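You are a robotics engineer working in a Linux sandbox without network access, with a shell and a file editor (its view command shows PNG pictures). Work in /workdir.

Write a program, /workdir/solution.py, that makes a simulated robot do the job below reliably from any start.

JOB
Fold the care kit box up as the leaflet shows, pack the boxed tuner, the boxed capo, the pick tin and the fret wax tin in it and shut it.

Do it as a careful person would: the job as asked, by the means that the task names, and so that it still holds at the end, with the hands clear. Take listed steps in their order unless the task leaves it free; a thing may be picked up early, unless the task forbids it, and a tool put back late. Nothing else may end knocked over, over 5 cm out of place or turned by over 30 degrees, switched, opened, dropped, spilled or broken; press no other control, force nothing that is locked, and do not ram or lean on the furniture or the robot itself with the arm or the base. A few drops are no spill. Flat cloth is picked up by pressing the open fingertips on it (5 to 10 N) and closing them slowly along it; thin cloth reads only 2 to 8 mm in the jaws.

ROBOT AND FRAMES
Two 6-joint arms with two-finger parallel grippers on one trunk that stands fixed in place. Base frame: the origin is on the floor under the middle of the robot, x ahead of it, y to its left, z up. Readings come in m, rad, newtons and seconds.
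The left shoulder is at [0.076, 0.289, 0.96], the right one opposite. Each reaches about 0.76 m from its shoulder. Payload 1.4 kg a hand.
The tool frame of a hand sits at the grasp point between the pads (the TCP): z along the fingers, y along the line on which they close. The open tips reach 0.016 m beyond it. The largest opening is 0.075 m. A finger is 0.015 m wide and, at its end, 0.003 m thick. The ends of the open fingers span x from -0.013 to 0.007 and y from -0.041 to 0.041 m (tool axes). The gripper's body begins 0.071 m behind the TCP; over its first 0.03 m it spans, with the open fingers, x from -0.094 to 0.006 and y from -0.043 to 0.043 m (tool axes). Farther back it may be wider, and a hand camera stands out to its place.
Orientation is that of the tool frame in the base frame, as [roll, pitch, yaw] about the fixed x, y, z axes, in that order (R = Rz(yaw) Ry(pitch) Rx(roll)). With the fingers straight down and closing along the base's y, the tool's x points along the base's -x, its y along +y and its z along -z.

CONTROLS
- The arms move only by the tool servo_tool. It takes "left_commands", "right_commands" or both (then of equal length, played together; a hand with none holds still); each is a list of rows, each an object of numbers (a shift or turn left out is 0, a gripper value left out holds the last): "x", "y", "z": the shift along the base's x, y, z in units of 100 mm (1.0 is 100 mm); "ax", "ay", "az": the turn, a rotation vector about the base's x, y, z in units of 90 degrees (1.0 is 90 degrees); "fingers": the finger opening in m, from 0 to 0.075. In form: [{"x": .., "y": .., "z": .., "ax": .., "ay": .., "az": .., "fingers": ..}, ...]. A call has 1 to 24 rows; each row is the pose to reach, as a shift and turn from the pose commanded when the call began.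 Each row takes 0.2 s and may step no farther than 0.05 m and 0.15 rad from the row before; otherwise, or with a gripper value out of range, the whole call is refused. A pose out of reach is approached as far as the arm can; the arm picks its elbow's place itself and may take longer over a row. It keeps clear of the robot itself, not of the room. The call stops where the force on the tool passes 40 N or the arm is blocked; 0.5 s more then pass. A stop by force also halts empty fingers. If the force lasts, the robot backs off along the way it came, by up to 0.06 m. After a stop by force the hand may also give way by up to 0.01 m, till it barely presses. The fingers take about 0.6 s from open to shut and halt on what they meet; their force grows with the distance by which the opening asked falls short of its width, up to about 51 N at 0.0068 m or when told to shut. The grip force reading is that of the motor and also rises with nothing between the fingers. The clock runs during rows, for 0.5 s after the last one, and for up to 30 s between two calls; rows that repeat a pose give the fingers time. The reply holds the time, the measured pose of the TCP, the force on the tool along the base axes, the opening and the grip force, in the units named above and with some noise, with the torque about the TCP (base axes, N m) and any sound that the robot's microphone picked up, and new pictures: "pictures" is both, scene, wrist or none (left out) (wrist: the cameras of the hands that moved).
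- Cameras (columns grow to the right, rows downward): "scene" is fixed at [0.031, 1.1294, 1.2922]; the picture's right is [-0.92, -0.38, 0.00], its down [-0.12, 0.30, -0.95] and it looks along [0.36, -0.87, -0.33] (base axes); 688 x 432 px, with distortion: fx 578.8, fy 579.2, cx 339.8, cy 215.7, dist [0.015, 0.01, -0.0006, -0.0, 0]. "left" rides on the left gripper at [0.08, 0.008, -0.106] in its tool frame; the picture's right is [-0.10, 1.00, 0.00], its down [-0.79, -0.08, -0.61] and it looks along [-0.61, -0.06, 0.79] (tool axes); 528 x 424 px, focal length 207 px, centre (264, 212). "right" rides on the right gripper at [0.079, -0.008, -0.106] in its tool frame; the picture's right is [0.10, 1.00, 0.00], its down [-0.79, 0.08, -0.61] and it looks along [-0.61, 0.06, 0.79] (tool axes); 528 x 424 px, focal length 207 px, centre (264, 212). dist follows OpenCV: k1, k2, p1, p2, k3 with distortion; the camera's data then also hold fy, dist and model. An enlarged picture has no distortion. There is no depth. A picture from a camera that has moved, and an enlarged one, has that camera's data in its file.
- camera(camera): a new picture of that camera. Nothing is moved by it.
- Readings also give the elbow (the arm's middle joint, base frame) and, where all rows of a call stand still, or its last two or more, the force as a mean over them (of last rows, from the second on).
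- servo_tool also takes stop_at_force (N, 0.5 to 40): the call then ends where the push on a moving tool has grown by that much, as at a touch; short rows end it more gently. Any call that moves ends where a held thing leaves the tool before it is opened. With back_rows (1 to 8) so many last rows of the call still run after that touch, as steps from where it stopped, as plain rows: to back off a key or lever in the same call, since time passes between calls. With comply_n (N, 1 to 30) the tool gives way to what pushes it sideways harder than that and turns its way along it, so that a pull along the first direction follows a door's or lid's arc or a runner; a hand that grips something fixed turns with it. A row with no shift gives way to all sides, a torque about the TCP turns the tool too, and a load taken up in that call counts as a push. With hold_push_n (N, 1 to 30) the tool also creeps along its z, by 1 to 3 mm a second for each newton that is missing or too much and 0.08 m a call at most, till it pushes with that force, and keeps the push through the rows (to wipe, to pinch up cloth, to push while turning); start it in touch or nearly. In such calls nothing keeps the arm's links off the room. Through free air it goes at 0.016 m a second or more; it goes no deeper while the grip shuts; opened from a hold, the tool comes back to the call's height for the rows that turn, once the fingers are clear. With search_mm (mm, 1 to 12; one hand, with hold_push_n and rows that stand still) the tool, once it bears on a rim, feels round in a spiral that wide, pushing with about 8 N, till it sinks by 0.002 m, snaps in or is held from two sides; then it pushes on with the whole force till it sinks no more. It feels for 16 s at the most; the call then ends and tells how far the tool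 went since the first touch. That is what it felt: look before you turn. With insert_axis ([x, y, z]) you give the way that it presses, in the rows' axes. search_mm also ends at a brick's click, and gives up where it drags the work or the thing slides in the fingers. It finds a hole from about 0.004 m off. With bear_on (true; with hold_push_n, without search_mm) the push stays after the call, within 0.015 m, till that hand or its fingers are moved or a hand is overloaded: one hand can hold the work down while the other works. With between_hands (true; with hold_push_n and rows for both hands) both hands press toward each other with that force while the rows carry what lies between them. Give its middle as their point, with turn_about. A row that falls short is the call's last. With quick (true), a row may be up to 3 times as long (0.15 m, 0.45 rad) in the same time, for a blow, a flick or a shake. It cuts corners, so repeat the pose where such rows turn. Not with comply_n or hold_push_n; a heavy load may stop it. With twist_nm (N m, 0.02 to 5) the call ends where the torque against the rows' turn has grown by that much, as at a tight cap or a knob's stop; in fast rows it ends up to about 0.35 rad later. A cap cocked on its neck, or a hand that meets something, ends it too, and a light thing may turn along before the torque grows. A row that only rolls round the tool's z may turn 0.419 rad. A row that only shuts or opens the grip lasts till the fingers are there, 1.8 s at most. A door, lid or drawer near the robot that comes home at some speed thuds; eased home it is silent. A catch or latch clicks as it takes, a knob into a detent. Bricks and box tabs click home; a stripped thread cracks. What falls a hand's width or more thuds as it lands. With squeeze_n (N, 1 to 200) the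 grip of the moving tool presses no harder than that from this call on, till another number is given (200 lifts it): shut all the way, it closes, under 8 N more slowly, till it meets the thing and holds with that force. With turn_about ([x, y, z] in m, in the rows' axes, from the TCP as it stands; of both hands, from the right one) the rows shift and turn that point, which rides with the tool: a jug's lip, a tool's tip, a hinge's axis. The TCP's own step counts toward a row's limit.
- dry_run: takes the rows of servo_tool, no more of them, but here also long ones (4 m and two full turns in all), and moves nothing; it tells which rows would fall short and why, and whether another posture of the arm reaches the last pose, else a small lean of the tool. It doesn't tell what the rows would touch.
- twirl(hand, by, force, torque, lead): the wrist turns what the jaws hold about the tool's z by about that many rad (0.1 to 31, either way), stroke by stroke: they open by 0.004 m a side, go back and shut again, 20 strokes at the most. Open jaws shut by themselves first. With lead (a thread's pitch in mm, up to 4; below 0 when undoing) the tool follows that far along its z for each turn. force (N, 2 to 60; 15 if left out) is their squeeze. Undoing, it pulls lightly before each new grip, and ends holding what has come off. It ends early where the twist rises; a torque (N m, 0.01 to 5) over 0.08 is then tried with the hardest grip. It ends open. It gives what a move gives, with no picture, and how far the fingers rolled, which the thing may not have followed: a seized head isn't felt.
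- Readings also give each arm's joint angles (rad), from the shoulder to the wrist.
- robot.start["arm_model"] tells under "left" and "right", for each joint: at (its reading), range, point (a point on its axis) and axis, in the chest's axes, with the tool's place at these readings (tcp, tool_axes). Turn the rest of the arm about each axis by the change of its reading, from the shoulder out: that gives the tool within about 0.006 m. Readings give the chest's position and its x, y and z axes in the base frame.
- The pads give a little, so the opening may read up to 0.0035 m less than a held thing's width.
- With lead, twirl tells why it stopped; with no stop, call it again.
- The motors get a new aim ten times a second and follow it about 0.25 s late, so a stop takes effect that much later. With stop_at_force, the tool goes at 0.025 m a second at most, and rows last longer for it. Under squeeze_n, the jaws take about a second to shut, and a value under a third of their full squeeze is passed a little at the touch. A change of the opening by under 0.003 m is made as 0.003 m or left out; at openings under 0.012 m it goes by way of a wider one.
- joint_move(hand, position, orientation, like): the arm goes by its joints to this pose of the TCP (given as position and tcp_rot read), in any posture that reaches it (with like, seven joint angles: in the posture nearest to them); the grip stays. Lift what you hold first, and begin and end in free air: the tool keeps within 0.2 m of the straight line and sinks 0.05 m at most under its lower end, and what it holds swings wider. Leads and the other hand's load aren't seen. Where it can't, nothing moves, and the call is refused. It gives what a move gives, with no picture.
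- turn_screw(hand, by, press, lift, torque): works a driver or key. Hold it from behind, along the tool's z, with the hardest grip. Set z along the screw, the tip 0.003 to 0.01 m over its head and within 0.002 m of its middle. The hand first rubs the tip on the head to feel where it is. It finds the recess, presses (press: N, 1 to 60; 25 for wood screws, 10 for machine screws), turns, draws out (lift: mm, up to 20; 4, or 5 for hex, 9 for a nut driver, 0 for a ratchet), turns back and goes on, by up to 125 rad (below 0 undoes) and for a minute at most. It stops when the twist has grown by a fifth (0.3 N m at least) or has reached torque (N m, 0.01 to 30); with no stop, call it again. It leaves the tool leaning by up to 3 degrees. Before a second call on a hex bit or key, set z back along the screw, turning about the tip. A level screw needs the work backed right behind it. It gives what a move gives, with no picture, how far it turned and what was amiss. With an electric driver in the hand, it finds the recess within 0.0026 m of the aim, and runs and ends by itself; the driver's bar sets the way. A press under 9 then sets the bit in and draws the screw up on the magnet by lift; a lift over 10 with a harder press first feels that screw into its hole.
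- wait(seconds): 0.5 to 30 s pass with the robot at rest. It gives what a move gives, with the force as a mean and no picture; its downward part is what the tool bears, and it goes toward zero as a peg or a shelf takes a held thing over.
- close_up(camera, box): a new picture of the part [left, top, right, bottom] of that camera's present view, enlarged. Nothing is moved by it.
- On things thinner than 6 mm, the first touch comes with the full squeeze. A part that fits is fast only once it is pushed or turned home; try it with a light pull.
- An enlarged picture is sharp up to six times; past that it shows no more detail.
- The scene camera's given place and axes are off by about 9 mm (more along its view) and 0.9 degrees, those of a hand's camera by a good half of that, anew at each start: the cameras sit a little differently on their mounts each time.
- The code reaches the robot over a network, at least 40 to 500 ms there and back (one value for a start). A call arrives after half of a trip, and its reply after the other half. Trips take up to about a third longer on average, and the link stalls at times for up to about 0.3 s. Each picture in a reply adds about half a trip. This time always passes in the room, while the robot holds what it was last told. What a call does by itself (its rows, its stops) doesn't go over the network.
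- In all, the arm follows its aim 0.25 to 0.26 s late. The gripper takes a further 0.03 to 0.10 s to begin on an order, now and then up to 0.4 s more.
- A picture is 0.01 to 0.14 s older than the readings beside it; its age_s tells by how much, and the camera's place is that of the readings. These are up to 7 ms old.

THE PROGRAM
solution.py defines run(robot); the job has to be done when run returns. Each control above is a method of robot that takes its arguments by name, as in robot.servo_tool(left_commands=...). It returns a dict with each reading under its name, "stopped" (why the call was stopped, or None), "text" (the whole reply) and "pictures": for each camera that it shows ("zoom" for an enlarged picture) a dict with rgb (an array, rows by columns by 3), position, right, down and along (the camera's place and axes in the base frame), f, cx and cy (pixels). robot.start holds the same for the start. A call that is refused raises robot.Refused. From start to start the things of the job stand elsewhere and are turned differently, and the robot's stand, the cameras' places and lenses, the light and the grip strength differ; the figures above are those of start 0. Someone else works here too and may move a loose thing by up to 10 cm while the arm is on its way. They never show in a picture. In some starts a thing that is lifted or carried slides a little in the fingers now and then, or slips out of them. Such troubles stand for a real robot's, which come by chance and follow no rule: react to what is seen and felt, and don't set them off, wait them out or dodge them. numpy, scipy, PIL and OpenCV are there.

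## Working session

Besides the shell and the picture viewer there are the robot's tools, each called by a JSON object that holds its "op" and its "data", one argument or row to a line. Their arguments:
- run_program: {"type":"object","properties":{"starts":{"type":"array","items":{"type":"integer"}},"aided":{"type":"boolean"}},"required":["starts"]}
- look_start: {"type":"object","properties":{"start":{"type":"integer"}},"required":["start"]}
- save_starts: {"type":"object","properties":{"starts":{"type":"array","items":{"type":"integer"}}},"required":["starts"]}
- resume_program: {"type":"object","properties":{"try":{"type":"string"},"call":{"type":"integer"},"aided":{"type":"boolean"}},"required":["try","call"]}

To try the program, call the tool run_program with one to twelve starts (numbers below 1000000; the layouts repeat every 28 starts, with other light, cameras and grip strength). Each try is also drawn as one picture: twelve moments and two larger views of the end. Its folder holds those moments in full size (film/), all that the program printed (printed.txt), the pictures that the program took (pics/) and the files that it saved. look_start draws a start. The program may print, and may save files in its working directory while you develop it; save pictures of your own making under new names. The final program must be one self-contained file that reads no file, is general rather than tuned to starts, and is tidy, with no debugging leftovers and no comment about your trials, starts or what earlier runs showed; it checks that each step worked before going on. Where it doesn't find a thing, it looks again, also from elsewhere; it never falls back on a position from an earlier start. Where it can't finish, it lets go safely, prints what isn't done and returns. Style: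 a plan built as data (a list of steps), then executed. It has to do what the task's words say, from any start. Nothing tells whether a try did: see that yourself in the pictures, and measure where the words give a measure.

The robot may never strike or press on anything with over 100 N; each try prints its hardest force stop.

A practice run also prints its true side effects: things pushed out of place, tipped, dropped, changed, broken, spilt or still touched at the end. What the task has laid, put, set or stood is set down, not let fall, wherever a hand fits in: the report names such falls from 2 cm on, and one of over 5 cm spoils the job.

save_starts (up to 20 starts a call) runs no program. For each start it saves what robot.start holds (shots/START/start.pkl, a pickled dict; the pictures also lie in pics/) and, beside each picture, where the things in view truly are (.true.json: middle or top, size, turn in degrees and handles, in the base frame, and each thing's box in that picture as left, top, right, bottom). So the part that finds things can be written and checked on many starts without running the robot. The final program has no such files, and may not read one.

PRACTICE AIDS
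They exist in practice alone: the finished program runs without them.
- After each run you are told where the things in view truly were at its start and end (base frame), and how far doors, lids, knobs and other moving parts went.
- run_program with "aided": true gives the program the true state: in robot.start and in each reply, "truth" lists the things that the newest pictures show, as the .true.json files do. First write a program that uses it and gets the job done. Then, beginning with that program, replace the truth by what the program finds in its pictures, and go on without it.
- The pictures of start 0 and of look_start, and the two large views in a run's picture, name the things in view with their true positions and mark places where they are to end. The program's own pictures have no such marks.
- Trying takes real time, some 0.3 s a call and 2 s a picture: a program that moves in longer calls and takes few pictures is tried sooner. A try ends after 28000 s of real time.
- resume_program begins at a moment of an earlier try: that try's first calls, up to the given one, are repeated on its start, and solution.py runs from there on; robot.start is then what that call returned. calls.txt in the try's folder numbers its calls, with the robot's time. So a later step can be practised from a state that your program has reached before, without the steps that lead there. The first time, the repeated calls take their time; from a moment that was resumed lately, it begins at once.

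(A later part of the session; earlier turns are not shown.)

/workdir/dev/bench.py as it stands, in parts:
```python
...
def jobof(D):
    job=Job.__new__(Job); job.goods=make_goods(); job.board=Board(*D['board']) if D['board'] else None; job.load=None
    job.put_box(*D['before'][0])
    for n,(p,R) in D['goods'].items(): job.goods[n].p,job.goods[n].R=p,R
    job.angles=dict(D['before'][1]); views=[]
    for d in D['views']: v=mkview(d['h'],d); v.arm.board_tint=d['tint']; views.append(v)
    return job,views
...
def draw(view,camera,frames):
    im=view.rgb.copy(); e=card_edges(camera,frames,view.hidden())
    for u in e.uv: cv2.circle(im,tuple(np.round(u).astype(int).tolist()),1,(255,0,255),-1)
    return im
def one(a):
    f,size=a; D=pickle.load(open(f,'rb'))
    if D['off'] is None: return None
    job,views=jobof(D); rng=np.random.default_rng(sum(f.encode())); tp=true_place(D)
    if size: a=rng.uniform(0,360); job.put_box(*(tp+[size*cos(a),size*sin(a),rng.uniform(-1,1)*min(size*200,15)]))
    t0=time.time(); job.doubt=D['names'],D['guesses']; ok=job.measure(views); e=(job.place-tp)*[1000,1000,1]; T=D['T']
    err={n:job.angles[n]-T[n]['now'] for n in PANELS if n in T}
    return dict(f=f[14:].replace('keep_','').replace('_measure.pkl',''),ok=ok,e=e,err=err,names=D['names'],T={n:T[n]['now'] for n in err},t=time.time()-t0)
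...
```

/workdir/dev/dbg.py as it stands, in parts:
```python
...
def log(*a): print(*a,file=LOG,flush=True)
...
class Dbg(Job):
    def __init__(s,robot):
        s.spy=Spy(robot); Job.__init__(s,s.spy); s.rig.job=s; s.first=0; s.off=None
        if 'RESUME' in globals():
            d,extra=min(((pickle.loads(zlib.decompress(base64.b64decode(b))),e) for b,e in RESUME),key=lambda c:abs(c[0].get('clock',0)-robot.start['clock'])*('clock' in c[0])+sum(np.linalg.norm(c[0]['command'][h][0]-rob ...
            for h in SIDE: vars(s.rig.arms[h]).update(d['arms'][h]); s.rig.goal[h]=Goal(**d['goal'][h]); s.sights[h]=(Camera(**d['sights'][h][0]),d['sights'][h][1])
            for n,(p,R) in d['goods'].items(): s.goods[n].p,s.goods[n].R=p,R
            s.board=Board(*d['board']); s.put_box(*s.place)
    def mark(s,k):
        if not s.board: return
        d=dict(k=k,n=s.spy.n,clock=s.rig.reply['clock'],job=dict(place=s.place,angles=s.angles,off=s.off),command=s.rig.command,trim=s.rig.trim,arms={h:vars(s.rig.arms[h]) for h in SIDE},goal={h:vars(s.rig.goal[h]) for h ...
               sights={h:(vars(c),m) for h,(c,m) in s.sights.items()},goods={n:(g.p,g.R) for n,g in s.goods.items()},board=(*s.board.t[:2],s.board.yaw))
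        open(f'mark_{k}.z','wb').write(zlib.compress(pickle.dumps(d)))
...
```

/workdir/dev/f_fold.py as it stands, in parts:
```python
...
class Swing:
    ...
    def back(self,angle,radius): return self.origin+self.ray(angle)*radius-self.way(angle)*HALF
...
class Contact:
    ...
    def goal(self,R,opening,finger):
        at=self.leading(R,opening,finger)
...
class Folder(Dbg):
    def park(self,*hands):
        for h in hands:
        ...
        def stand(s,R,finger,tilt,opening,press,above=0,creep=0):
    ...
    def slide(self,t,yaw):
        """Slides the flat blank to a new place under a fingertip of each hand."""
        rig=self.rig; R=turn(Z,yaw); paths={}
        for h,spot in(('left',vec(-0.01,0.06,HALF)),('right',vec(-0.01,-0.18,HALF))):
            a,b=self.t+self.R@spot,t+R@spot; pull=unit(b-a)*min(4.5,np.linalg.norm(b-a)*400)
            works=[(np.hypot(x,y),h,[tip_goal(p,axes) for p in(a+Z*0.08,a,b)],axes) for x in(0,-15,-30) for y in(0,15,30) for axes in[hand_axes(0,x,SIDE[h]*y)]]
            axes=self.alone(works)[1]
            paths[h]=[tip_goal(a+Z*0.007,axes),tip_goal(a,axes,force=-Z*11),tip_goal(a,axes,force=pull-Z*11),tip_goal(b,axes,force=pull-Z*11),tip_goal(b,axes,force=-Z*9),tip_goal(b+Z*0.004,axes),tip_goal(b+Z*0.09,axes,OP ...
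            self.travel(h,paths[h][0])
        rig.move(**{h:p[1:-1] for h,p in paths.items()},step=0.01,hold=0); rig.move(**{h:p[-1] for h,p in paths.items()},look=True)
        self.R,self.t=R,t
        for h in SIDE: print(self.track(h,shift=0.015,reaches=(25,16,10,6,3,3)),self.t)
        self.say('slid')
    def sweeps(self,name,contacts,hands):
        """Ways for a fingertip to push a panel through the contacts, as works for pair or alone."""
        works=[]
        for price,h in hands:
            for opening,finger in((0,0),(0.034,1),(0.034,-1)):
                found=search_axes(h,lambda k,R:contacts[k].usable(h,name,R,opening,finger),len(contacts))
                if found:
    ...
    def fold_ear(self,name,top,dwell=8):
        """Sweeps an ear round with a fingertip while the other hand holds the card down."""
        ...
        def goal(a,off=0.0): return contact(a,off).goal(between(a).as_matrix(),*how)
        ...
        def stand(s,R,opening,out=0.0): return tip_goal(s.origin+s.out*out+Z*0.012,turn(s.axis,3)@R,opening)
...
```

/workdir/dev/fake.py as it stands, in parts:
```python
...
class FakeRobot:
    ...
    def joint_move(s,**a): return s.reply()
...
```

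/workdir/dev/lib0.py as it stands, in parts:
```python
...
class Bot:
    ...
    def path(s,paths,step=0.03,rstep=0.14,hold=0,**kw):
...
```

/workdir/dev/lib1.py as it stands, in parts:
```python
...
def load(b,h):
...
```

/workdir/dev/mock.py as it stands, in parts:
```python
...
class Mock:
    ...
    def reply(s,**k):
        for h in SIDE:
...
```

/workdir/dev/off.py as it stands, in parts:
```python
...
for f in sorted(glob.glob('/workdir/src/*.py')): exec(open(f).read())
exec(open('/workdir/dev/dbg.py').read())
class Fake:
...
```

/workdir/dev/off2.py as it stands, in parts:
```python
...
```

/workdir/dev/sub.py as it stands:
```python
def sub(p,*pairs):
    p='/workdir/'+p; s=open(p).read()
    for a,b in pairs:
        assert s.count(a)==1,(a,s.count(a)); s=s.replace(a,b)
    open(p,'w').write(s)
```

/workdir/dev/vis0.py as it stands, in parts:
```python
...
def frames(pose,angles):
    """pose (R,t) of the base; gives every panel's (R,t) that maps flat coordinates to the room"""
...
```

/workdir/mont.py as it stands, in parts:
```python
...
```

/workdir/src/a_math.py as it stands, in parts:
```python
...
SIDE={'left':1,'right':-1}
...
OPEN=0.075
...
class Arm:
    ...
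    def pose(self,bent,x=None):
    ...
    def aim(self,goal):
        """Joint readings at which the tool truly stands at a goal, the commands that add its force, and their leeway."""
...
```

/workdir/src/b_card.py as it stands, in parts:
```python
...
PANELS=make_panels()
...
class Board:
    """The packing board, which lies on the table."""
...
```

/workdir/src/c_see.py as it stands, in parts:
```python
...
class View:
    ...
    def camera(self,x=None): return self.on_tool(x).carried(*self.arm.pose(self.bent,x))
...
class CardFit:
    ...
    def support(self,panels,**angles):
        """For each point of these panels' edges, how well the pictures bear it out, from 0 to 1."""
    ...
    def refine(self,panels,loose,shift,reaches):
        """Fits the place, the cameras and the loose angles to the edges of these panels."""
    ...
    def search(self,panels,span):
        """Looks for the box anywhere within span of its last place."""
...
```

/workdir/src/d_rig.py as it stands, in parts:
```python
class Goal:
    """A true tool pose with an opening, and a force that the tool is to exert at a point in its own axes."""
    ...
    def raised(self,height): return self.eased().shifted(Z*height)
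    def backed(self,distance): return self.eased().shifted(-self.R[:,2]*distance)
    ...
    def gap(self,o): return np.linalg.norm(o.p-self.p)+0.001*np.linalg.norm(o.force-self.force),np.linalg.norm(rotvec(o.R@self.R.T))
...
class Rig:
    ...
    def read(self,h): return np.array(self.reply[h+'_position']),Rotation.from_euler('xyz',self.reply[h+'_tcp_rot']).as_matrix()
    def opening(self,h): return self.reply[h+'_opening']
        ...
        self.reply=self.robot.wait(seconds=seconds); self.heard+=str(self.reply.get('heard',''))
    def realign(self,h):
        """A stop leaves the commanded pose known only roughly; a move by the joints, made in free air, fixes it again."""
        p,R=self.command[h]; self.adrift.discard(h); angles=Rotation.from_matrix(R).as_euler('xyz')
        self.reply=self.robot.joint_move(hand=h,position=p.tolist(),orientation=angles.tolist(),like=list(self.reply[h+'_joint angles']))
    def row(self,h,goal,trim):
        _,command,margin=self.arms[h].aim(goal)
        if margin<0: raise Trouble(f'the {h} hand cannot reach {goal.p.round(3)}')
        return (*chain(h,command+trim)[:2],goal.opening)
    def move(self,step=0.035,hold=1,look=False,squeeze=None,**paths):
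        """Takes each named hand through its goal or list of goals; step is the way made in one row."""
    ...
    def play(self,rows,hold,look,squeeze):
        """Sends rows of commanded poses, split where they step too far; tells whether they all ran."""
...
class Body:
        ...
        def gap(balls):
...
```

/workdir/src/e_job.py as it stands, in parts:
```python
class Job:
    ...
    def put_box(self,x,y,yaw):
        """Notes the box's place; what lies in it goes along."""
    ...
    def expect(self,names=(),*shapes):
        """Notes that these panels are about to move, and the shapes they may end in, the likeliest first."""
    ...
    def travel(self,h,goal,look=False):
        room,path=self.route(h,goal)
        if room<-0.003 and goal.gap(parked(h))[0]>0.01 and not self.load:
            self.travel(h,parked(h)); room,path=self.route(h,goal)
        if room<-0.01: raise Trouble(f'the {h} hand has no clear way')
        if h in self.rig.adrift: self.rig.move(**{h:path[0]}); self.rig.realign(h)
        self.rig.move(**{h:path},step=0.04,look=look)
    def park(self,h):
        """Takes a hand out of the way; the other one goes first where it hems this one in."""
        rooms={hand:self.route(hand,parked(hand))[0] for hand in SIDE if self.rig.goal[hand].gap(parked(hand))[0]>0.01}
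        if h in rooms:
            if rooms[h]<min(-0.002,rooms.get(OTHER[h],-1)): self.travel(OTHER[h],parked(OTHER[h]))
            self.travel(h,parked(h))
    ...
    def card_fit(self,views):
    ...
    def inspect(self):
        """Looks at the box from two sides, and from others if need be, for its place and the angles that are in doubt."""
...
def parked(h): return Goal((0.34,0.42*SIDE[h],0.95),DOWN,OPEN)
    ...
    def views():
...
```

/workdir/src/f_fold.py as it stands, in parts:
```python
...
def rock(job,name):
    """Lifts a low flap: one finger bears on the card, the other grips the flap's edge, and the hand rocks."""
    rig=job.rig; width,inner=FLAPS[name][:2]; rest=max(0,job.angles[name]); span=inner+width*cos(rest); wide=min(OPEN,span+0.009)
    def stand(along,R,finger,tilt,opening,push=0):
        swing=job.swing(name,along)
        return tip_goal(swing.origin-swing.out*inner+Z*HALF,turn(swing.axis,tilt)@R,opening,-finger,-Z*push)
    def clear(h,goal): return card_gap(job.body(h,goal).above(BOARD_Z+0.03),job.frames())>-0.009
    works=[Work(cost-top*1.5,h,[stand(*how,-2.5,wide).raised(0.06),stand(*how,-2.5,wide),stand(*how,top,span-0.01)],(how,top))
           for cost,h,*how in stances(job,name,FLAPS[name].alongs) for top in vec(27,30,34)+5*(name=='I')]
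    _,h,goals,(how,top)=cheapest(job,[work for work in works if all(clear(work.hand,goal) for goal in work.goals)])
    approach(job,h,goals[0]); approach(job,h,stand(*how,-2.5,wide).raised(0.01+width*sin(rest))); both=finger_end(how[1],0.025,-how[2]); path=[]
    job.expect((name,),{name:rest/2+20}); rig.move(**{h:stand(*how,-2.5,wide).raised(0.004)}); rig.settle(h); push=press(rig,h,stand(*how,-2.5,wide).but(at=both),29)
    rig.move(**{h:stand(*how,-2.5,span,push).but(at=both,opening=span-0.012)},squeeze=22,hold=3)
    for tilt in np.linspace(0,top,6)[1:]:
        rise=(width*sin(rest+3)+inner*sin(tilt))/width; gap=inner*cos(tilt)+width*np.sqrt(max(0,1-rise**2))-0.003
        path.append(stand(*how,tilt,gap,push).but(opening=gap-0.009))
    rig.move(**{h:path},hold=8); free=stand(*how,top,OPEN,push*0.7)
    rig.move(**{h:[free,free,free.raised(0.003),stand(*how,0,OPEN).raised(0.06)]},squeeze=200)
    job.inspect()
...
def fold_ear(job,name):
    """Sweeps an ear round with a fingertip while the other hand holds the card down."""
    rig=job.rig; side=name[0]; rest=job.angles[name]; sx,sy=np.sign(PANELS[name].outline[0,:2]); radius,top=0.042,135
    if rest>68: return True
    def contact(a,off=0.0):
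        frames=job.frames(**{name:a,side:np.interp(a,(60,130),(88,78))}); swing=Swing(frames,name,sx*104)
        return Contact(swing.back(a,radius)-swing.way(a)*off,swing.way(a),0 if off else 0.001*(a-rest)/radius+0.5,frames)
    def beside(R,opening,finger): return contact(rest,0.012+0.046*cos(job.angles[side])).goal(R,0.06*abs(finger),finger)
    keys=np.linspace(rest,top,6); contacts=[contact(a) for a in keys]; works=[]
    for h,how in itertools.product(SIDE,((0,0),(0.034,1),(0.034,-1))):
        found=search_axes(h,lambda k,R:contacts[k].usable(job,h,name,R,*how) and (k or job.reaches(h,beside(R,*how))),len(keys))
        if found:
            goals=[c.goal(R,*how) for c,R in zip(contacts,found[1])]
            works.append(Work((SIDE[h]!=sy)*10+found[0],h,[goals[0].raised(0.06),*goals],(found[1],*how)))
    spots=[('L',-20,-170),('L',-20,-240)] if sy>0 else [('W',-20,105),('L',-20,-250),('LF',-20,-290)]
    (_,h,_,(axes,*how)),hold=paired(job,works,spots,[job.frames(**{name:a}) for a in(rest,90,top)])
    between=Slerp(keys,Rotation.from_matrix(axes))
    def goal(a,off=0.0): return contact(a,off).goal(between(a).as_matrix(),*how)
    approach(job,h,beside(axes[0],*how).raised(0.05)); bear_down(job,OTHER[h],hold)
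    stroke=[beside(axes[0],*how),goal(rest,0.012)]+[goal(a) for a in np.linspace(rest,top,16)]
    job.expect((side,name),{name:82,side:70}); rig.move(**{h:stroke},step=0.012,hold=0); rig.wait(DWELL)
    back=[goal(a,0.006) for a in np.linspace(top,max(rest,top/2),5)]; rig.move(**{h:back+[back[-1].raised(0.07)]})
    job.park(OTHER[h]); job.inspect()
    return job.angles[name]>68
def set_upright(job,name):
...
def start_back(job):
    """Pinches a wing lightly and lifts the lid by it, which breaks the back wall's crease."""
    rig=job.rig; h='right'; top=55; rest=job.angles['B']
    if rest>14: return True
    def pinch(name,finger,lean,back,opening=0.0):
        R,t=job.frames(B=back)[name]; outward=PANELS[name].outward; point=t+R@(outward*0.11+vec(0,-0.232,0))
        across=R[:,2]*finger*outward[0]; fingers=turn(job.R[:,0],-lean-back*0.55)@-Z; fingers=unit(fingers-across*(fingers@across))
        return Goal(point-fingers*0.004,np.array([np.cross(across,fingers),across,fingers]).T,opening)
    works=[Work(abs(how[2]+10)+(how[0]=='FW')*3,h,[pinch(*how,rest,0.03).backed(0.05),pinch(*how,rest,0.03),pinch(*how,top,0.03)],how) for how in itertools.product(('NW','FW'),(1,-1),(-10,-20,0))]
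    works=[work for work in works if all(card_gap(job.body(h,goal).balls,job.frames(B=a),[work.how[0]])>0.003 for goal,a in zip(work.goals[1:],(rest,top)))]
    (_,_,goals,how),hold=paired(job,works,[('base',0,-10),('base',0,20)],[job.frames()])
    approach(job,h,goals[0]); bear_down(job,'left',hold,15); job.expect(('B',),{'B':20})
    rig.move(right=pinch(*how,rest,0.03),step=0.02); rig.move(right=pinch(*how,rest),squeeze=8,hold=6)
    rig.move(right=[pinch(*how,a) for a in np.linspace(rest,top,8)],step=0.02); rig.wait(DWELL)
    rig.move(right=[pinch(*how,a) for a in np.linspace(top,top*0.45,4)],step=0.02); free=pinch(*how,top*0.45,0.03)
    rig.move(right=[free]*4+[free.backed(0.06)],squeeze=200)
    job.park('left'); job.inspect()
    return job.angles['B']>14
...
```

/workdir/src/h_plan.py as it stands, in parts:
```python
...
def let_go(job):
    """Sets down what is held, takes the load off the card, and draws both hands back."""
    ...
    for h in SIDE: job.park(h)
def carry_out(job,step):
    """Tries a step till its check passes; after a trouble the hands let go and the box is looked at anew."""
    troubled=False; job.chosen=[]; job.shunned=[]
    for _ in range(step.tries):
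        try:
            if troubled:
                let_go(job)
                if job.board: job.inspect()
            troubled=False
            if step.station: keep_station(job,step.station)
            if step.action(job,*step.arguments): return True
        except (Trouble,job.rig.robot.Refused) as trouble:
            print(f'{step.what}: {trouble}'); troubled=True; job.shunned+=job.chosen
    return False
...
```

```bash
cd /workdir && python3 mont.py 1 1.0 runs/111_start31/fit_521.jpg runs/111_start31/fit_495.jpg; grep -n "measure\|confirm" runs/111_start31/log.txt | awk '{$1="";print}' | cut -c1-70 | sed -n '1,200p' | awk '{printf "%s | ",$0}' | sed 's/measure True/m/g; s/confirm \[[^]]*\]/c/g; s/, /,/g' | cut -c1-2500
```

```text
 24 m [0,0,0] [392.0,231.0,-14.0] |  60 c [1,-1,0] |  73 m [2,1,1] [374.0,74.0,2.0] |  75 c [3,1,1] |  77 c [4,1,1] |  89 m [3,1,0] I=6/5 [376.0,72.0,2.0] |  92 c [3,-1,1] |  94 c [3,-2,0] |  106 m [4,1,0] I=19/21 [377.0,66.0,2.0] |  108 c [3,1,0] |  110 c [2,0,0] |  122 m [2,2,0] N=19/20 [374.0,67.0,2.0] |  124 c [2,1,0] |  144 m [3,2,0] N=82/79 [375.0,67.0,2.0] |  147 c [6,0,0] |  149 c [6,0,0] |  164 m [5,0,0] F=17/20 [376.0,65.0,2.0] |  168 c [4,0,1] |  170 c [5,-1,1] |  185 m [5,0,0] F=28/33 [369.0,62.0,2.0] |  189 c [5,-1,0] |  211 m [5,0,0] F=76/79 [368.0,60.0,3.0] |  214 c [4,-1,0] |  227 m [5,-1,0] F=68/69 FF=86/84 [369.0,60.0,3.0] |  230 c [5,-1,0] |  243 m [2,2,0] N=75/73 NF=84/83 [365.0,61.0,4.0] |  246 c [2,-1,0] |  261 m [5,1,0] F=62/64 FB=73/73 [369.0,60.0,3.0] |  264 c [2,2,-1] |  277 m [1,1,0] N=78/75 NB=84/85 [365.0,62.0,4.0] |  279 c [6,1,0] |  289 m [5,0,0] F=78/80 [370.0,60.0,3.0] |  292 c [2,0,0] |  301 m [3,2,0] N=78/80 [367.0,62.0,3.0] |  304 c [2,2,0] |  331 measure track [-1.2,-1.1,-0.5] [1,-2,0] q0.98 W86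 T6 I86 F78  |  358 measure track [0.6,2.1,0.0] [1,0,0] q0.94 W89 T16 I129 F85 N8 |  385 m [2,1,1] W=90/90 I=99/99 [369.0,67.0,2.0] |  388 c [0,0,1] |  390 c [0,0,1] |  402 m [-1,0,0] NW=21/24 [366.0,66.0,3.0] |  404 c [-2,-1,1] |  430 m [-1,-1,0] NW=94/93 [366.0,65.0,4.0] |  432 c [0,-1,0] |  434 c [-1,-1,0] |  449 m [5,-2,-1] FW=20/27 [370.0,63.0,2.0] WRONG |  451 c [1,-1,0] |  479 m [2,-2,-1] FW=87/90 [372.0,58.0,-0.0] |  481 c [1,-3,0] |  483 c [1,-3,-1] |  495 m [0,-5,1] LF=22/25 [370.0,57.0,-0.0] |  497 c [1,-4,1] |  521 m [1,-8,0] LF=71/60 [371.0,53.0,-1.0] WRONG |  523 c [0,-7,0] |  537 m [1,0,0] B=18/6 L=0/21 LF=71/60 [373.0,57.0,-1.0] |  539 c [1,-1,0] |  554 m [3,1,0] B=18/6 L=0/23 LF=68/60 FW=83/90 [373.0,58 |  557 c [2,1,0] |  572 m [3,0,0] B=18/6 L=0/24 LF=67/60 FW=80/90 [374.0,59 |  575 c [2,-1,0] |  590 m [3,0,0] B=20/6 L=0/26 LF=100/60 FW=79/90 [373.0,5 |  593 c [2,-1,0] |  608 m [2,1,0] B=20/6 L=0/27 LF=101/61 FW=79/90 [374.0,5 | 
```

View /tmp/m.png

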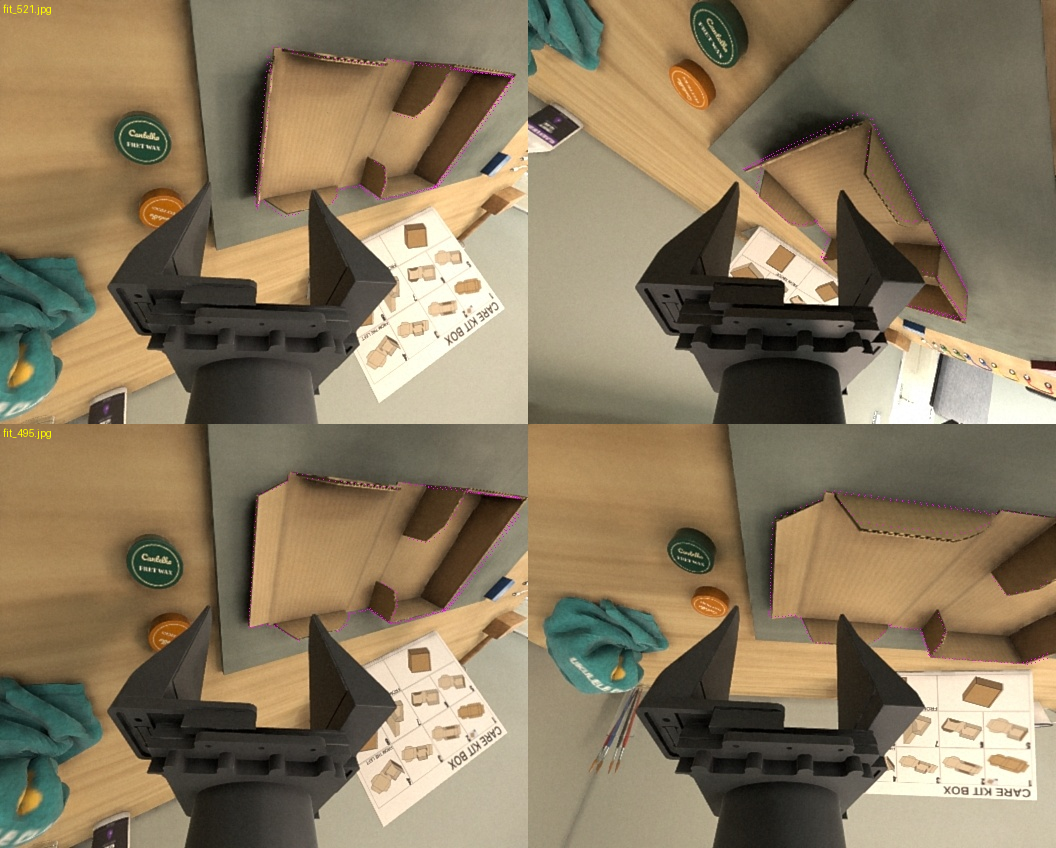

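```bash
cd /workdir && cat > dev/errstat.py <<'E'
import sys,glob,re,numpy as np
S={}
for r in sys.argv[1:]:
    for f in glob.glob(f'/workdir/runs/{r}*/log.txt'):
        k=None; E=[]
        for l in open(f):
            m=re.match(r'(\d+) \w',l)
            if m: k=int(m[1])
            m=re.search(r'measure True \[(.*?)\]',l)
            if m: E.append((k,np.array(eval(m[1]),float)))
        if len(E)>5:
            mid=np.median([e for _,e in E],0)
            for k,e in E: S.setdefault(k,[]).append(e-mid)
for k in sorted(S): a=np.array(S[k]); print(k,len(a),'mean',a.mean(0).round(1),'max',np.abs(a).max(0),end=' | ')
E
python3 dev/errstat.py 099 100 111; python3 mont.py 1 1.0 $(ls runs/111_start32/fit_0[67]*.jpg | head -1); grep -E "^    # (13[3-9]|14[0-3]) " runs/111_start32/log.txt | cut -c1-110;  grep -B7 "TROUBLE" runs/111_start39/log.txt | cut -c1-120
```

```text
0 19 mean [-1.1  0.5  0.2] max [3. 1. 1.] | 2 1 mean [-2.  1.  1.] max [2. 1. 1.] | 3 60 mean [-0.2  0.7  0. ] max [3.5 4.  1. ] | 4 36 mean [-0.9  0.7 -0.1] max [2. 3. 1.] | 5 21 mean [-0.2  1.5  0.3] max [3. 4. 1.] | 6 52 mean [ 0.7 -0.4  0.1] max [3. 2. 1.] | 7 21 mean [ 2.  -0.  -0.1] max [4. 2. 1.] | 8 19 mean [ 1.5  0.1 -0.1] max [3. 3. 1.] | 9 17 mean [-0.4  0.2 -0.1] max [2. 3. 1.] | 10 23 mean [ 1.8  0.1 -0.1] max [4. 3. 1.] | 11 17 mean [-0.4  0.1  0.1] max [2. 4. 1.] | 12 18 mean [ 2.6 -0.5 -0.2] max [4. 3. 1.] | 13 17 mean [-0.6 -0.1  0.1] max [2. 3. 1.] | 14 37 mean [0.2 0.1 0. ] max [2.5 3.  1. ] | 15 33 mean [-1.4  0.  -0.2] max [4. 2. 1.] | 16 13 mean [-0.7 -0.2  0.2] max [4. 2. 1.] | 17 29 mean [ 0.5 -1.6  0.1] max [4. 4. 1.] | 18 13 mean [-0.  -1.9  0. ] max [2. 3. 1.] | 19 21 mean [-1.5 -3.4  0.3] max [4. 7. 1.] | 20 13 mean [-0.2 -2.6  0.2] max [3. 8. 1.] | 21 14 mean [ 0.  -0.6  0.1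] max [2. 2. 1.] | 22 21 mean [0.4 0.1 0.2] max [2. 2. 1.] | 25 2 mean [0.  1.  0.5] max [0. 1. 1.] | 26 2 mean [-1.5  0.   0. ] max [2. 0. 0.] | 27 12 mean [ 1.3 -0.2 -0.2] max [4. 3. 1.] | 28 22 mean [-0.7  0.4 -0. ] max [6. 4. 2.] |     # 133 servo l6 [375, 38, 788] F[0, -1, 3] o75  
    # 134 servo l2 [376, 38, 784] F[0, 0, 2] o75  
    # 135 servo l2 [375, 35, 779] F[0, 0, 2] o75  
    # 136 servo l2 [376, 36, 778] F[-1, 1, 2] o75  
    # 137 servo l6 [373, 36, 772] F[3, -2, 22] o75  
    # 138 servo l2 [372, 36, 771] F[-1, 1, 24] o75  
    # 139 servo l2 [371, 37, 769] F[4, -1, 28] o75  
    # 140 servo l4 [373, 38, 769] F[0, -3, 28] o66  
    # 141 servo l14 [399, 32, 781] F[-5, 4, 0] o61 stopped in row 8 (left hand): the force on the tool passed 
    # 142 servo l6 [430, 16, 791] F[-10, 6, -2] o71  
    # 143 servo l2 [430, 16, 791] F[-10, 5, -1] o71  
  606 confirm [0.2, -0.3, 0.0] [4, -5, 0]
    # 607 servo r2 [382, -236, 774] F[-1, 0, 2] o75  
    # 608 servo r2 [381, -238, 773] F[2, 0, 0] o75  
    # 609 servo r6 [381, -238, 768] F[0, 2, 18] o75  
    # 610 servo r3 [378, -239, 767] F[2, 2, 26] o75  
    # 611 servo r2 [378, -239, 767] F[0, 3, 27] o75  
    # 612 servo r4 [380, -236, 769] F[5, 1, 8] o68 stopped in row 3 (right hand): the force on the tool passed its limit
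  TROUBLE 612 Trouble('stopped in row 3 (right hand): the force on the tool passed its limit at 40 N (the readings are f
```

```bash
cd /workdir && sed -n '/^def chain/,$p' src/a_math.py | sed -n '1,200p' | grep -v "^def solve" | cut -c1-230
```

```text
def chain(h,q):
    """Tool pose, and the joints' axes and places, at these joint angles."""
    s=SIDE[h]; A=rot(-s*q[0]*Z); foot=vec(0.06,0.3*s,0.96); shoulder=foot+A[:,0]*0.02
    elbow=shoulder+A@rot(q[1]*Y)[:,2]*0.264; knuckle=elbow+A@rot((q[1]+q[2]-np.pi/2)*Y)@[0.245,0,0.06]
    B=A@rot((q[1]+q[2]+q[3]-np.pi)*Y); wrist=knuckle-B[:,2]*0.074
    C=B@rot(s*(q[4]-np.pi/2)*X); R=C@rot(s*q[5]*Z)@DOWN
    return wrist-R@WRIST,R,np.array([-s*Z,A[:,1],A[:,1],A[:,1],s*B[:,0],s*C[:,2]]),np.array([foot,shoulder,elbow,knuckle,wrist,wrist])
def torques(h,q,force,at):
    """Joint torques of a force at a point given in tool axes."""
    p,R,axes,joints=chain(h,q)
    return np.sum(axes*np.cross(p+R@at-joints,force),1)
def weight_torques(h,q):
    """Joint torques of the arm's own weight."""
    p,R,axes,j=chain(h,q); out=np.zeros(6); levers=np.cross(Z,axes)
    for last,mass,at in((2,1.4,(j[1]+j[2])/2),(3,1.0,(j[2]+j[3])/2),(3,0.45,j[3]),(4,0.4,j[4]),(6,0.8,p+R@[-0.03,0,-0.1])):
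        out[:last]-=9.81*mass*np.sum(levers*(at-j),1)[:last]
    return out
class Arm:
    """How an arm's true pose differs from its readings: joint offsets, a shift, and its camera's mount and lens."""
    SIGMA=np.r_[0.01,0.012,0.012,0.055,0.03,0.05,0.0025,0.0025,0.002,[0.004]*3,[0.007]*3,0.005]
    PRIOR=np.r_[0,-0.014,0,0.02,0,0,0.002,np.zeros(8),0.004]
    def __init__(self,h):
        self.h=h; self.x=self.PRIOR.copy(); self.board_tint=vec(0,-0.12)
        self.home=vec(0.42,0.29*SIDE[h],0.8); q=inverse(h,self.home,DOWN)[0]; self.home_angles=self.bent(q,q)
    def shift(self,x):
        """The shift that goes with the joint offsets: the readings are nearly true straight ahead of the shoulder."""
        return x[6:9]+self.home-chain(self.h,self.home_angles+x[:6])[0]
    def bent(self,q,command):
        """Joint angles with the give under the arm's weight and under the load that the servo error tells."""
        e=q-command
        return q+FLEX*weight_torques(self.h,q)+GIVE*(e-np.clip(e,-DEAD,DEAD))
    def pose(self,bent,x=None):
        x=self.x if x is None else x
        p,R=chain(self.h,bent+x[:6])[:2]
        return p+self.shift(x),R
    def aim(self,goal):
        """Joint readings at which the tool truly stands at a goal, the commands that add its force, and their leeway."""
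        q,spare=inverse(self.h,goal.p-self.shift(self.x),goal.R); lead=torques(self.h,q,goal.force,goal.at)/STIFF
        reading=q-self.x[:6]-FLEX*weight_torques(self.h,q)+GIVE*lead; command=reading+lead
        return reading,command,min(spare*10,*(command-JOINT_LOW),*(JOINT_HIGH-command))
```

```bash
cd /workdir && python3 - <<'P'
exec(open('/workdir/dev/sub.py').read())
sub('src/d_rig.py',('''    def row(self,h,goal,trim):
        _,command,margin=self.arms[h].aim(goal)
        if margin<0: raise''','''    def withdraw(self,h):
        """Unloads a hand and draws it back and up from wherever it stands, as far as the arm can."""
        p,R=self.read(h); opening=min(OPEN,self.opening(h)+0.01); back=p-R[:,2]*0.02; self.trim[h]=np.zeros(6)
        places=[p,p,(p+back)/2]+[back+Z*rise for rise in np.arange(0,np.clip(0.88-back[2],0.001,0.08),0.015)]
        self.play({h:[(place,R,opening) for place in places]},1,False,200); self.goal[h]=Goal(*self.pose(h),opening)
    def swing_to(self,h,goal):
        """Takes a hand to a goal by its joints, on a way that the robot picks."""
        *self.command[h],_=self.row(h,goal,0); self.realign(h,self.arms[h].aim(goal)[1]); self.goal[h]=goal
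    def row(self,h,goal,trim):
        _,command,margin=self.arms[h].aim(goal)
        if margin<-0.05: raise'''))
s=open('src/h_plan.py').read()
a=s.index("    for h in SIDE:\n        here=Goal"); b=s.index("def carry_out")
s=s[:a]+'''    for h in SIDE:
        with suppress(Trouble):
            if rig.pose(h)[0][2]<0.93: rig.withdraw(h)
    for h in [*SIDE]*2:
        with suppress(Trouble): job.park(h)
    for h in SIDE:
        if not job.is_parked(h): rig.swing_to(h,parked(h))
'''+s[b:]
open('src/h_plan.py','w').write(s)
sub('src/e_job.py',("    def park(self,h):","    def is_parked(self,h): return self.rig.goal[h].gap(parked(h))[0]<0.01\n    def park(self,h):"),("if self.rig.goal[hand].gap(parked(hand))[0]>0.01}","if not self.is_parked(hand)}"))
sub('src/f_fold.py',("if rest>68: return True","if rest>77: return True"),("return job.angles[name]>68","return job.angles[name]>77"),
("""    rig.move(**{h:path},hold=8); free=stand(*how,top,OPEN,push*0.7)
    rig.move(**{h:[free,free,free.raised(0.003),""","""    rig.move(**{h:path},hold=8); freeing=[stand(*how,top,opening,push*0.55) for opening in np.linspace(gap,OPEN,4)]
    rig.move(**{h:[*freeing,freeing[-1].raised(0.003),"""),
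("job.expect(('B',),{'B':20})","job.expect(('B','L'),{'B':20},{'B':rest,'L':22})"),
("    if rest>14: return True\n    def pinch","    if rest>14: return True\n    if not all(fold_ear(job,name) for name in('FB','NB')): return False\n    def pinch"))
P
grep -n "joint angles" runs/111_start32/printed.txt | head -2; grep -n "JOINT_LOW=" src/a_math.py; grep -n "^def inverse" -A14 src/a_math.py | cut -c1-200
```

```text
50:JOINT_LOW=vec(-2.583,-1.535,0.035,-1.535,0.035,-2.059)
57:def inverse(h,p,R):
58-    """Joint angles for a tool pose, and how much reach the arm has to spare."""
59-    s=SIDE[h]; W=p+R@WRIST-vec(0.06,0.3*s,0.96); a=np.arctan2(W[1],W[0]); M=rot(-a*Z)@R@DOWN
60-    tilt=-np.arcsin(np.clip(M[1,2],-1,1)); pitch=np.arctan2(M[0,2],M[2,2]); roll=np.arctan2(M[1,0],M[1,1])
61-    u=np.hypot(W[0],W[1])-0.02+0.074*np.sin(pitch); v=W[2]+0.074*np.cos(pitch)
62-    upper,fore=0.264,np.hypot(0.245,0.06); d=np.hypot(u,v)
63-    bend=np.arccos(np.clip((d*d-upper**2-fore**2)/(2*upper*fore),-1,1))
64-    shoulder=np.arctan2(u,v)-np.arctan2(fore*np.sin(bend),upper+fore*np.cos(bend)); elbow=bend+np.arctan2(0.06,0.245)
65-    q=vec(-s*a,shoulder,elbow,pitch-shoulder-elbow+np.pi,np.pi/2+s*tilt,s*roll)
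66-    return q,upper+fore-d
67-def chain(h,q):
68-    """Tool pose, and the joints' axes and places, at these joint angles."""
69-    s=SIDE[h]; A=rot(-s*q[0]*Z); foot=vec(0.06,0.3*s,0.96); shoulder=foot+A[:,0]*0.02
70-    elbow=shoulder+A@rot(q[1]*Y)[:,2]*0.264; knuckle=elbow+A@rot((q[1]+q[2]-np.pi/2)*Y)@[0.245,0,0.06]
71-    B=A@rot((q[1]+q[2]+q[3]-np.pi)*Y); wrist=knuckle-B[:,2]*0.074
```

```bash
cd /workdir && python3 - <<'P'
exec(open('/workdir/dev/sub.py').read())
s=open('src/d_rig.py').read()
a=s.index("    def realign(self,h):"); b=s.index("    def withdraw(")
s=s[:a]+'''    def by_joints(self,h,goal):
        """Takes a hand through free air by its joints. A stop leaves the commanded pose known only roughly; this fixes it again."""
        p,R,_=self.row(h,goal,0); angles=Rotation.from_matrix(R).as_euler('xyz')
        self.reply=self.robot.joint_move(hand=h,position=p.tolist(),orientation=angles.tolist(),like=list(self.reply[h+'_joint angles']))
        self.command[h]=(p,R); self.goal[h]=goal; self.trim[h]=np.zeros(6); self.adrift.discard(h)
'''+s[b:]
a=s.index("    def swing_to("); b=s.index("    def row(")
s=s[:a]+s[b:]
open('src/d_rig.py','w').write(s)
sub('src/h_plan.py',("rig.swing_to(","rig.by_joints("))
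sub('src/e_job.py',("self.rig.realign(h)","self.rig.by_joints(h,path[0])"))
sub('dev/dbg.py',("            s.board=Board(*d['board']); s.put_box(*s.place)\n","""            s.board=Board(*d['board']); s.put_box(*s.place)
            if 'TROUBLED' in globals():
                for h in SIDE: s.rig.command[h]=s.rig.read(h); s.rig.trim[h]=np.zeros(6); s.rig.goal[h]=Goal(*s.rig.pose(h),s.rig.opening(h)); log(h,s.rig.reply[h+'_joint angles'],s.rig.arms[h].aim(s.rig.goal[h])[2],s.rig.arms[h].aim(s.rig.goal[h].backed(0.02))[2])
                s.put_box(*TROUBLED); let_go(s); s.inspect()
"""))
P
grep -n "realign" src/*.py dev/*.py | cut -c1-80; grep measure runs/111_start32/log.txt | tail -1; ./mk "CHEAT=False" 111_start32 "15:STOP=17;TROUBLED=(0.489,0.036,3)"
```

```text
  TROUBLE 496 Trouble('stopped in row 2 (right hand): the force on the tool passed its limit at 48 N (the readings are from after the stop); the commanded pose is now the measured one')resume 111_start32 call 472
```

{"op": "resume_program", "data": {
  "try": "111_start32",
  "call": 496,
  "aided": true
}}

```text
start 32: the program ran to its end; ended at 1491 s after 54 calls; force stops 4, the hardest at 57 N; side effects: none; picture: runs/112_start32/film.png
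truly, at the start (base frame, m): care kit box middle [0.508, 0.005, 0.754], turned -179.0 degrees; boxed tuner middle [0.541, 0.225, 0.764], turned 91.0 degrees; care kit box inside top [0.508, 0.003, 0.756], turned -179.0 degrees; boxed capo middle [0.375, 0.206, 0.762], turned -156.0 degrees; pick tin middle [0.473, -0.445, 0.757], turned -27.0 degrees; fret wax tin middle [0.572, -0.45, 0.756], turned 114.0 degrees; care kit box right lid wing middle [0.41, -0.196, 0.754], turned to 0.0 degrees (shut 90.0, open 0.0); care kit box right back ear middle [0.399, -0.097, 0.754], turned to 0.0 degrees (shut 90.0, open 0.0); red plug middle [0.375, 0.613, 0.747], turned 13.0 degrees; red plug middle [0.415, 0.613, 0.747], turned 171.0 degrees; care kit box right side middle [0.398, 0.004, 0.754], turned to 0.0 degrees (shut 90.0, open 0.0); yellow plug middle [0.445, 0.613, 0.747], turned 119.0 degrees; care kit box lid middle [0.51, -0.192, 0.754], turned to 0.0 degrees (shut 90.0, open 0.0); care kit box back wall middle [0.509, -0.096, 0.754], turned to -0.0 degrees (shut 90.0, open 0.0); care kit box lid flap middle [0.511, -0.282, 0.754], turned to 0.0 degrees (shut 90.0, open 0.0); packing board middle [0.509, -0.042, 0.746], turned -89.0 degrees
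truly, at the end (base frame, m): care kit box middle [0.496, 0.04, 0.755], turned -174.0 degrees; boxed tuner middle [0.418, 0.4, 0.751], turned -150.0 degrees; care kit box inside top [0.496, 0.038, 0.756], turned -174.0 degrees; boxed capo middle [0.377, -0.492, 0.749], turned 150.0 degrees; pick tin middle [0.473, -0.448, 0.756], turned -26.0 degrees; fret wax tin middle [0.572, -0.453, 0.755], turned 115.0 degrees; care kit box lid flap middle [0.527, -0.245, 0.755], turned to 0.5 degrees (shut 90.0, open 0.0); care kit box right lid wing middle [0.437, -0.167, 0.773], turned to 92.8 degrees (shut 90.0, open 0.0); blue plug middle [0.555, 0.613, 0.747], turned 170.0 degrees; care kit box right front ear middle [0.431, 0.107, 0.779], turned to 89.6 degrees (shut 90.0, open 0.0); red lead middle [0.395, 0.717, 0.743]; care kit box wall top middle [0.488, 0.113, 0.803], turned to 81.4 degrees (shut 90.0, open 0.0); care kit box lid middle [0.517, -0.155, 0.754], turned to 0.0 degrees (shut 90.0, open 0.0); care kit box front wall middle [0.487, 0.116, 0.779], turned to 89.5 degrees (shut 90.0, open 0.0); green plug middle [0.585, 0.613, 0.747], turned 130.0 degrees; care kit box inner wall middle [0.488, 0.109, 0.78], turned to 97.6 degrees (shut 90.0, open 0.0)
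truly, parts that move: care kit box right lid wing turns from 90 (shut) to 0 (open) degrees: 0 at the start, 0 to 155.9 on the way, 92.8 at the end; care kit box right back ear turns from 90 (shut) to 0 (open) degrees: 0 at the start, -1.3 to 142.3 on the way, 80.4 at the end; care kit box right side turns from 90 (shut) to 0 (open) degrees: 0 at the start, 0 to 134.9 on the way, 89.8 at the end; care kit box lid turns from 90 (shut) to 0 (open) degrees: 0 at the start, -0.2 to 2.9 on the way, 0 at the end; care kit box back wall turns from 90 (shut) to 0 (open) degrees: -0 at the start, -1 to 0.4 on the way, -0 at the end; care kit box lid flap turns from 90 (shut) to 0 (open) degrees: 0 at the start, 0 to 0.5 on the way, 0.5 at the end; care kit box right front ear turns from 90 (shut) to 0 (open) degrees: -0 at the start, -1.3 to 140.1 on the way, 89.6 at the end; care kit box front wall turns from 90 (shut) to 0 (open) degrees: -0 at the start, -0.3 to 90.9 on the way, 89.5 at the end
steps 17 calls 523 64s []
```

```bash
cd /workdir && head -12 runs/112*/log.txt | cut -c1-170; ./sm 112; cat > dev/showconf.py <<'E'
exec(open('/workdir/dev/bench.py').read().split("def one(a)")[0])
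ims=[]
for f in sys.argv[1:]:
    D=pickle.load(open(f,'rb')); job,views=jobof(D)
    class R: pass
    job.rig=R(); job.rig.goal=dict.fromkeys(SIDE)
    fit=job.card_fit(views); fit.refine(PANELS,[],0.003,(6,4,3)); s=fit.support(PANELS); print(f[-30:],len(s),s.mean().round(2),((fit.place-job.place)*[1000,1000,1]).round(1))
    ims.append(draw(views[0],fit.cameras[0],fit.frames()))
cv2.imwrite('/tmp/m.png',np.hstack(ims)[...,::-1])
E
python3 dev/showconf.py runs/111_start32/keep_063_confirm.pkl runs/111_start32/keep_073_confirm.pkl
```

```text
left [-0.377, 0.199, 0.0, 1.709, 1.134, 1.571, -0.396] 0.3998068667204542 0.3212807898162797
right [0.176, 1.058, 0.0, 1.168, 1.443, 1.506, 1.677] 0.09093511631819551 -0.0009702559921935805
    # 473 servo r10 [438, -180, 789] F[-1, 0, -4] o75  
  >> 473 right hand out of reach, approached as far as the arm can row 5 (row 5: joint 4 at its end (1 is at the shoulder); short by 0.008 m and 0.0 rad)
    # 474 servo r2 [435, -180, 793] F[5, 2, -3] o65  
    # 475 joint  
    # 476 servo r24 [332, -422, 1000] F[4, -1, 2] o75  
    # 477 servo r4 [333, -424, 950] F[1, 0, 2] o75  
    # 478 servo l2 [338, 429, 951] F[0, 0, 0] o75  
    # 479 joint  
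    # 480 servo l17 [436, 49, 921] F[0, 0, 2] o75  
    # 481 servo l2 [436, 49, 921] F[0, 0, 2] o75  
== 112_start32 <left [-0.377, 0.199, 0.0, 1.709, 1.134, 1.571, -0.396] 0.3998068667204542 0.3212807898162797> <right [0.176, 1.058, 0.0, 1.168, 1.443, 1.506, 1.677] 0.09093511631819551 -0.0009702559921935805> <>> 473 right hand out of reach, approached as far as the arm can row 5 (row 5: joint 4 at its end (1 is at the> NW=0/26!@484 |15: NW=30/33 |16: NW=95/93
1_start32/keep_063_confirm.pkl 128 0.34 [ 2.1 -2.9  0.9]
1_start32/keep_073_confirm.pkl 169 0.06 [-0.1  0.2 -0.2]
```

View /tmp/m.png

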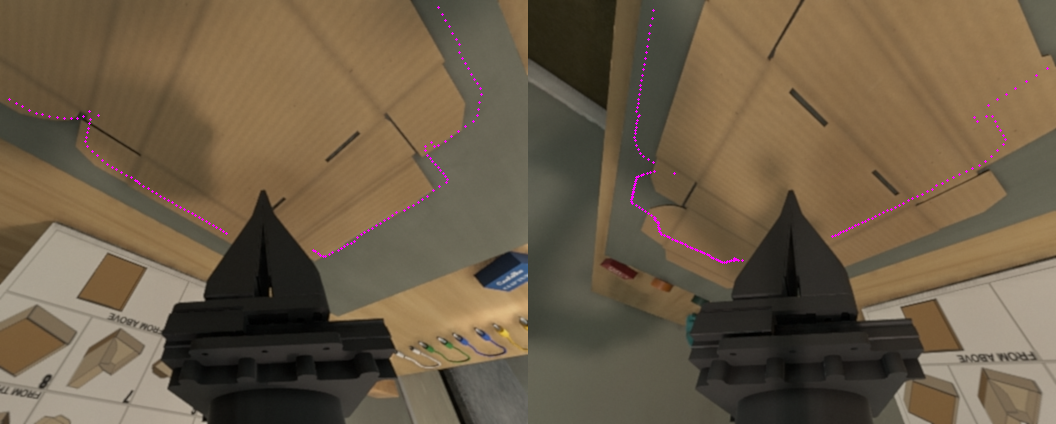

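```bash
cd /workdir && awk '/^3 /{p=1} p' runs/111_start32/log.txt | head -34 | cut -c1-150; grep -c "stopped" runs/111_start32/log.txt; grep "stopped" runs/111_start32/log.txt | grep "#" | cut -c1-170; sed -n '58,64p;72,74p' runs/111_start32/calls.txt | cut -c1-200
```

```text
3 start the inner wall call 60 118s
    # 61 servo r13 [336, -426, 949] F[-4, 1, -1] o75  
    # 62 servo l23 [521, 8, 862] F[-8, 4, -2] o0  
    # 63 servo l2 [517, 10, 855] F[3, -2, -2] o0  
  63 confirm FAILED [0, 0, 0]
  TROUBLE in slide 63 Trouble('the box is not where it was')
    # 64 servo l7 [531, 3, 855] F[0, 0, -4] o10 stopped in row 7 (left hand): the force on the tool passed its limit at 40 N (the readings are from af
    # 65 servo l2 [531, 3, 861] F[8, -4, 0] o10  
    # 66 joint  
    # 67 servo l23 [335, 430, 950] F[3, 1, 1] o75  
    # 68 servo l20 [411, -42, 914] F[-4, 4, -1] o75  
    # 69 servo l2 [411, -42, 914] F[-3, 3, 1] o75  
    # 70 servo l12 [453, 20, 919] F[4, -2, 0] o75  
    # 71 servo l2 [453, 20, 919] F[5, -2, -1] o75  
  71 measure True [-1, 0, 0] [509.0, 6.0, 0.0] 
    # 72 servo l12 [511, 19, 861] F[-6, 4, 1] o0  
    # 73 servo l2 [510, 18, 856] F[-6, 4, 1] o0  
  73 confirm FAILED [-1, 0, 0]
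  TROUBLE in slide 73 Trouble('the box is not where it was')
    # 74 servo l6 [507, 19, 843] F[-6, 4, -4] o10 stopped in row 3 (left hand): the force on the tool passed its limit at 40 N (the readings are from 
    # 75 servo l2 [506, 20, 843] F[8, -4, 0] o10  
    # 76 joint  
    # 77 servo l20 [336, 427, 950] F[4, 2, 2] o75  
    # 78 servo l20 [441, -39, 927] F[-5, 4, -2] o75  
    # 79 servo l2 [442, -39, 927] F[-5, 4, -2] o75  
    # 80 servo l15 [453, 18, 919] F[5, -4, 0] o75  
    # 81 servo l2 [453, 18, 919] F[5, -4, 1] o75  
  81 measure True [0, 0, 0] [510.0, 6.0, 1.0] 
    # 82 servo l16 [505, 24, 859] F[-9, 3, 0] o0  
    # 83 servo l2 [504, 24, 857] F[-1, 0, 1] o0  
  83 confirm [6.4, -2.3, 0.1] [6, -2, 0]
    # 84 servo r2 [336, -426, 950] F[0, 0, 0] o75  
    # 85 joint  
    # 86 servo r15 [505, -187, 785] F[0, 0, 2] o0  
6
    # 64 servo l7 [531, 3, 855] F[0, 0, -4] o10 stopped in row 7 (left hand): the force on the tool passed its limit at 40 N (the readings are from after the stop); the c
    # 74 servo l6 [507, 19, 843] F[-6, 4, -4] o10 stopped in row 3 (left hand): the force on the tool passed its limit at 40 N (the readings are from after the stop); the
    # 141 servo l14 [399, 32, 781] F[-5, 4, 0] o61 stopped in row 8 (left hand): the force on the tool passed its limit at 57 N (the readings are from after the stop); th
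    # 496 servo r9 [411, -182, 780] F[-11, -2, 8] o65 stopped in row 2 (right hand): the force on the tool passed its limit at 48 N (the readings are from after the stop)
58 174.6 s servo_tool
59 176.7 s servo_tool
60 177.9 s servo_tool
61 182.6 s servo_tool
62 188.4 s servo_tool
63 189.6 s servo_tool
64 192.4 s servo_tool
72 217.2 s servo_tool
73 218.4 s servo_tool
74 220.2 s servo_tool
```

```bash
cd /workdir && cat > solution.py <<'E'
import numpy as np, cv2
def run(robot):
    s=robot.start
    print({k:v for k,v in s.items() if k.startswith('left_')})
    r=robot.camera(camera='scene'); cv2.imwrite('a.png',np.asarray(r['pictures']['scene']['rgb'])[...,::-1])
    r=robot.close_up(camera='scene',box=[120,60,460,330]); cv2.imwrite('b.png',np.asarray(r['pictures']['zoom']['rgb'])[...,::-1])
E
```

```text
(no output)
```

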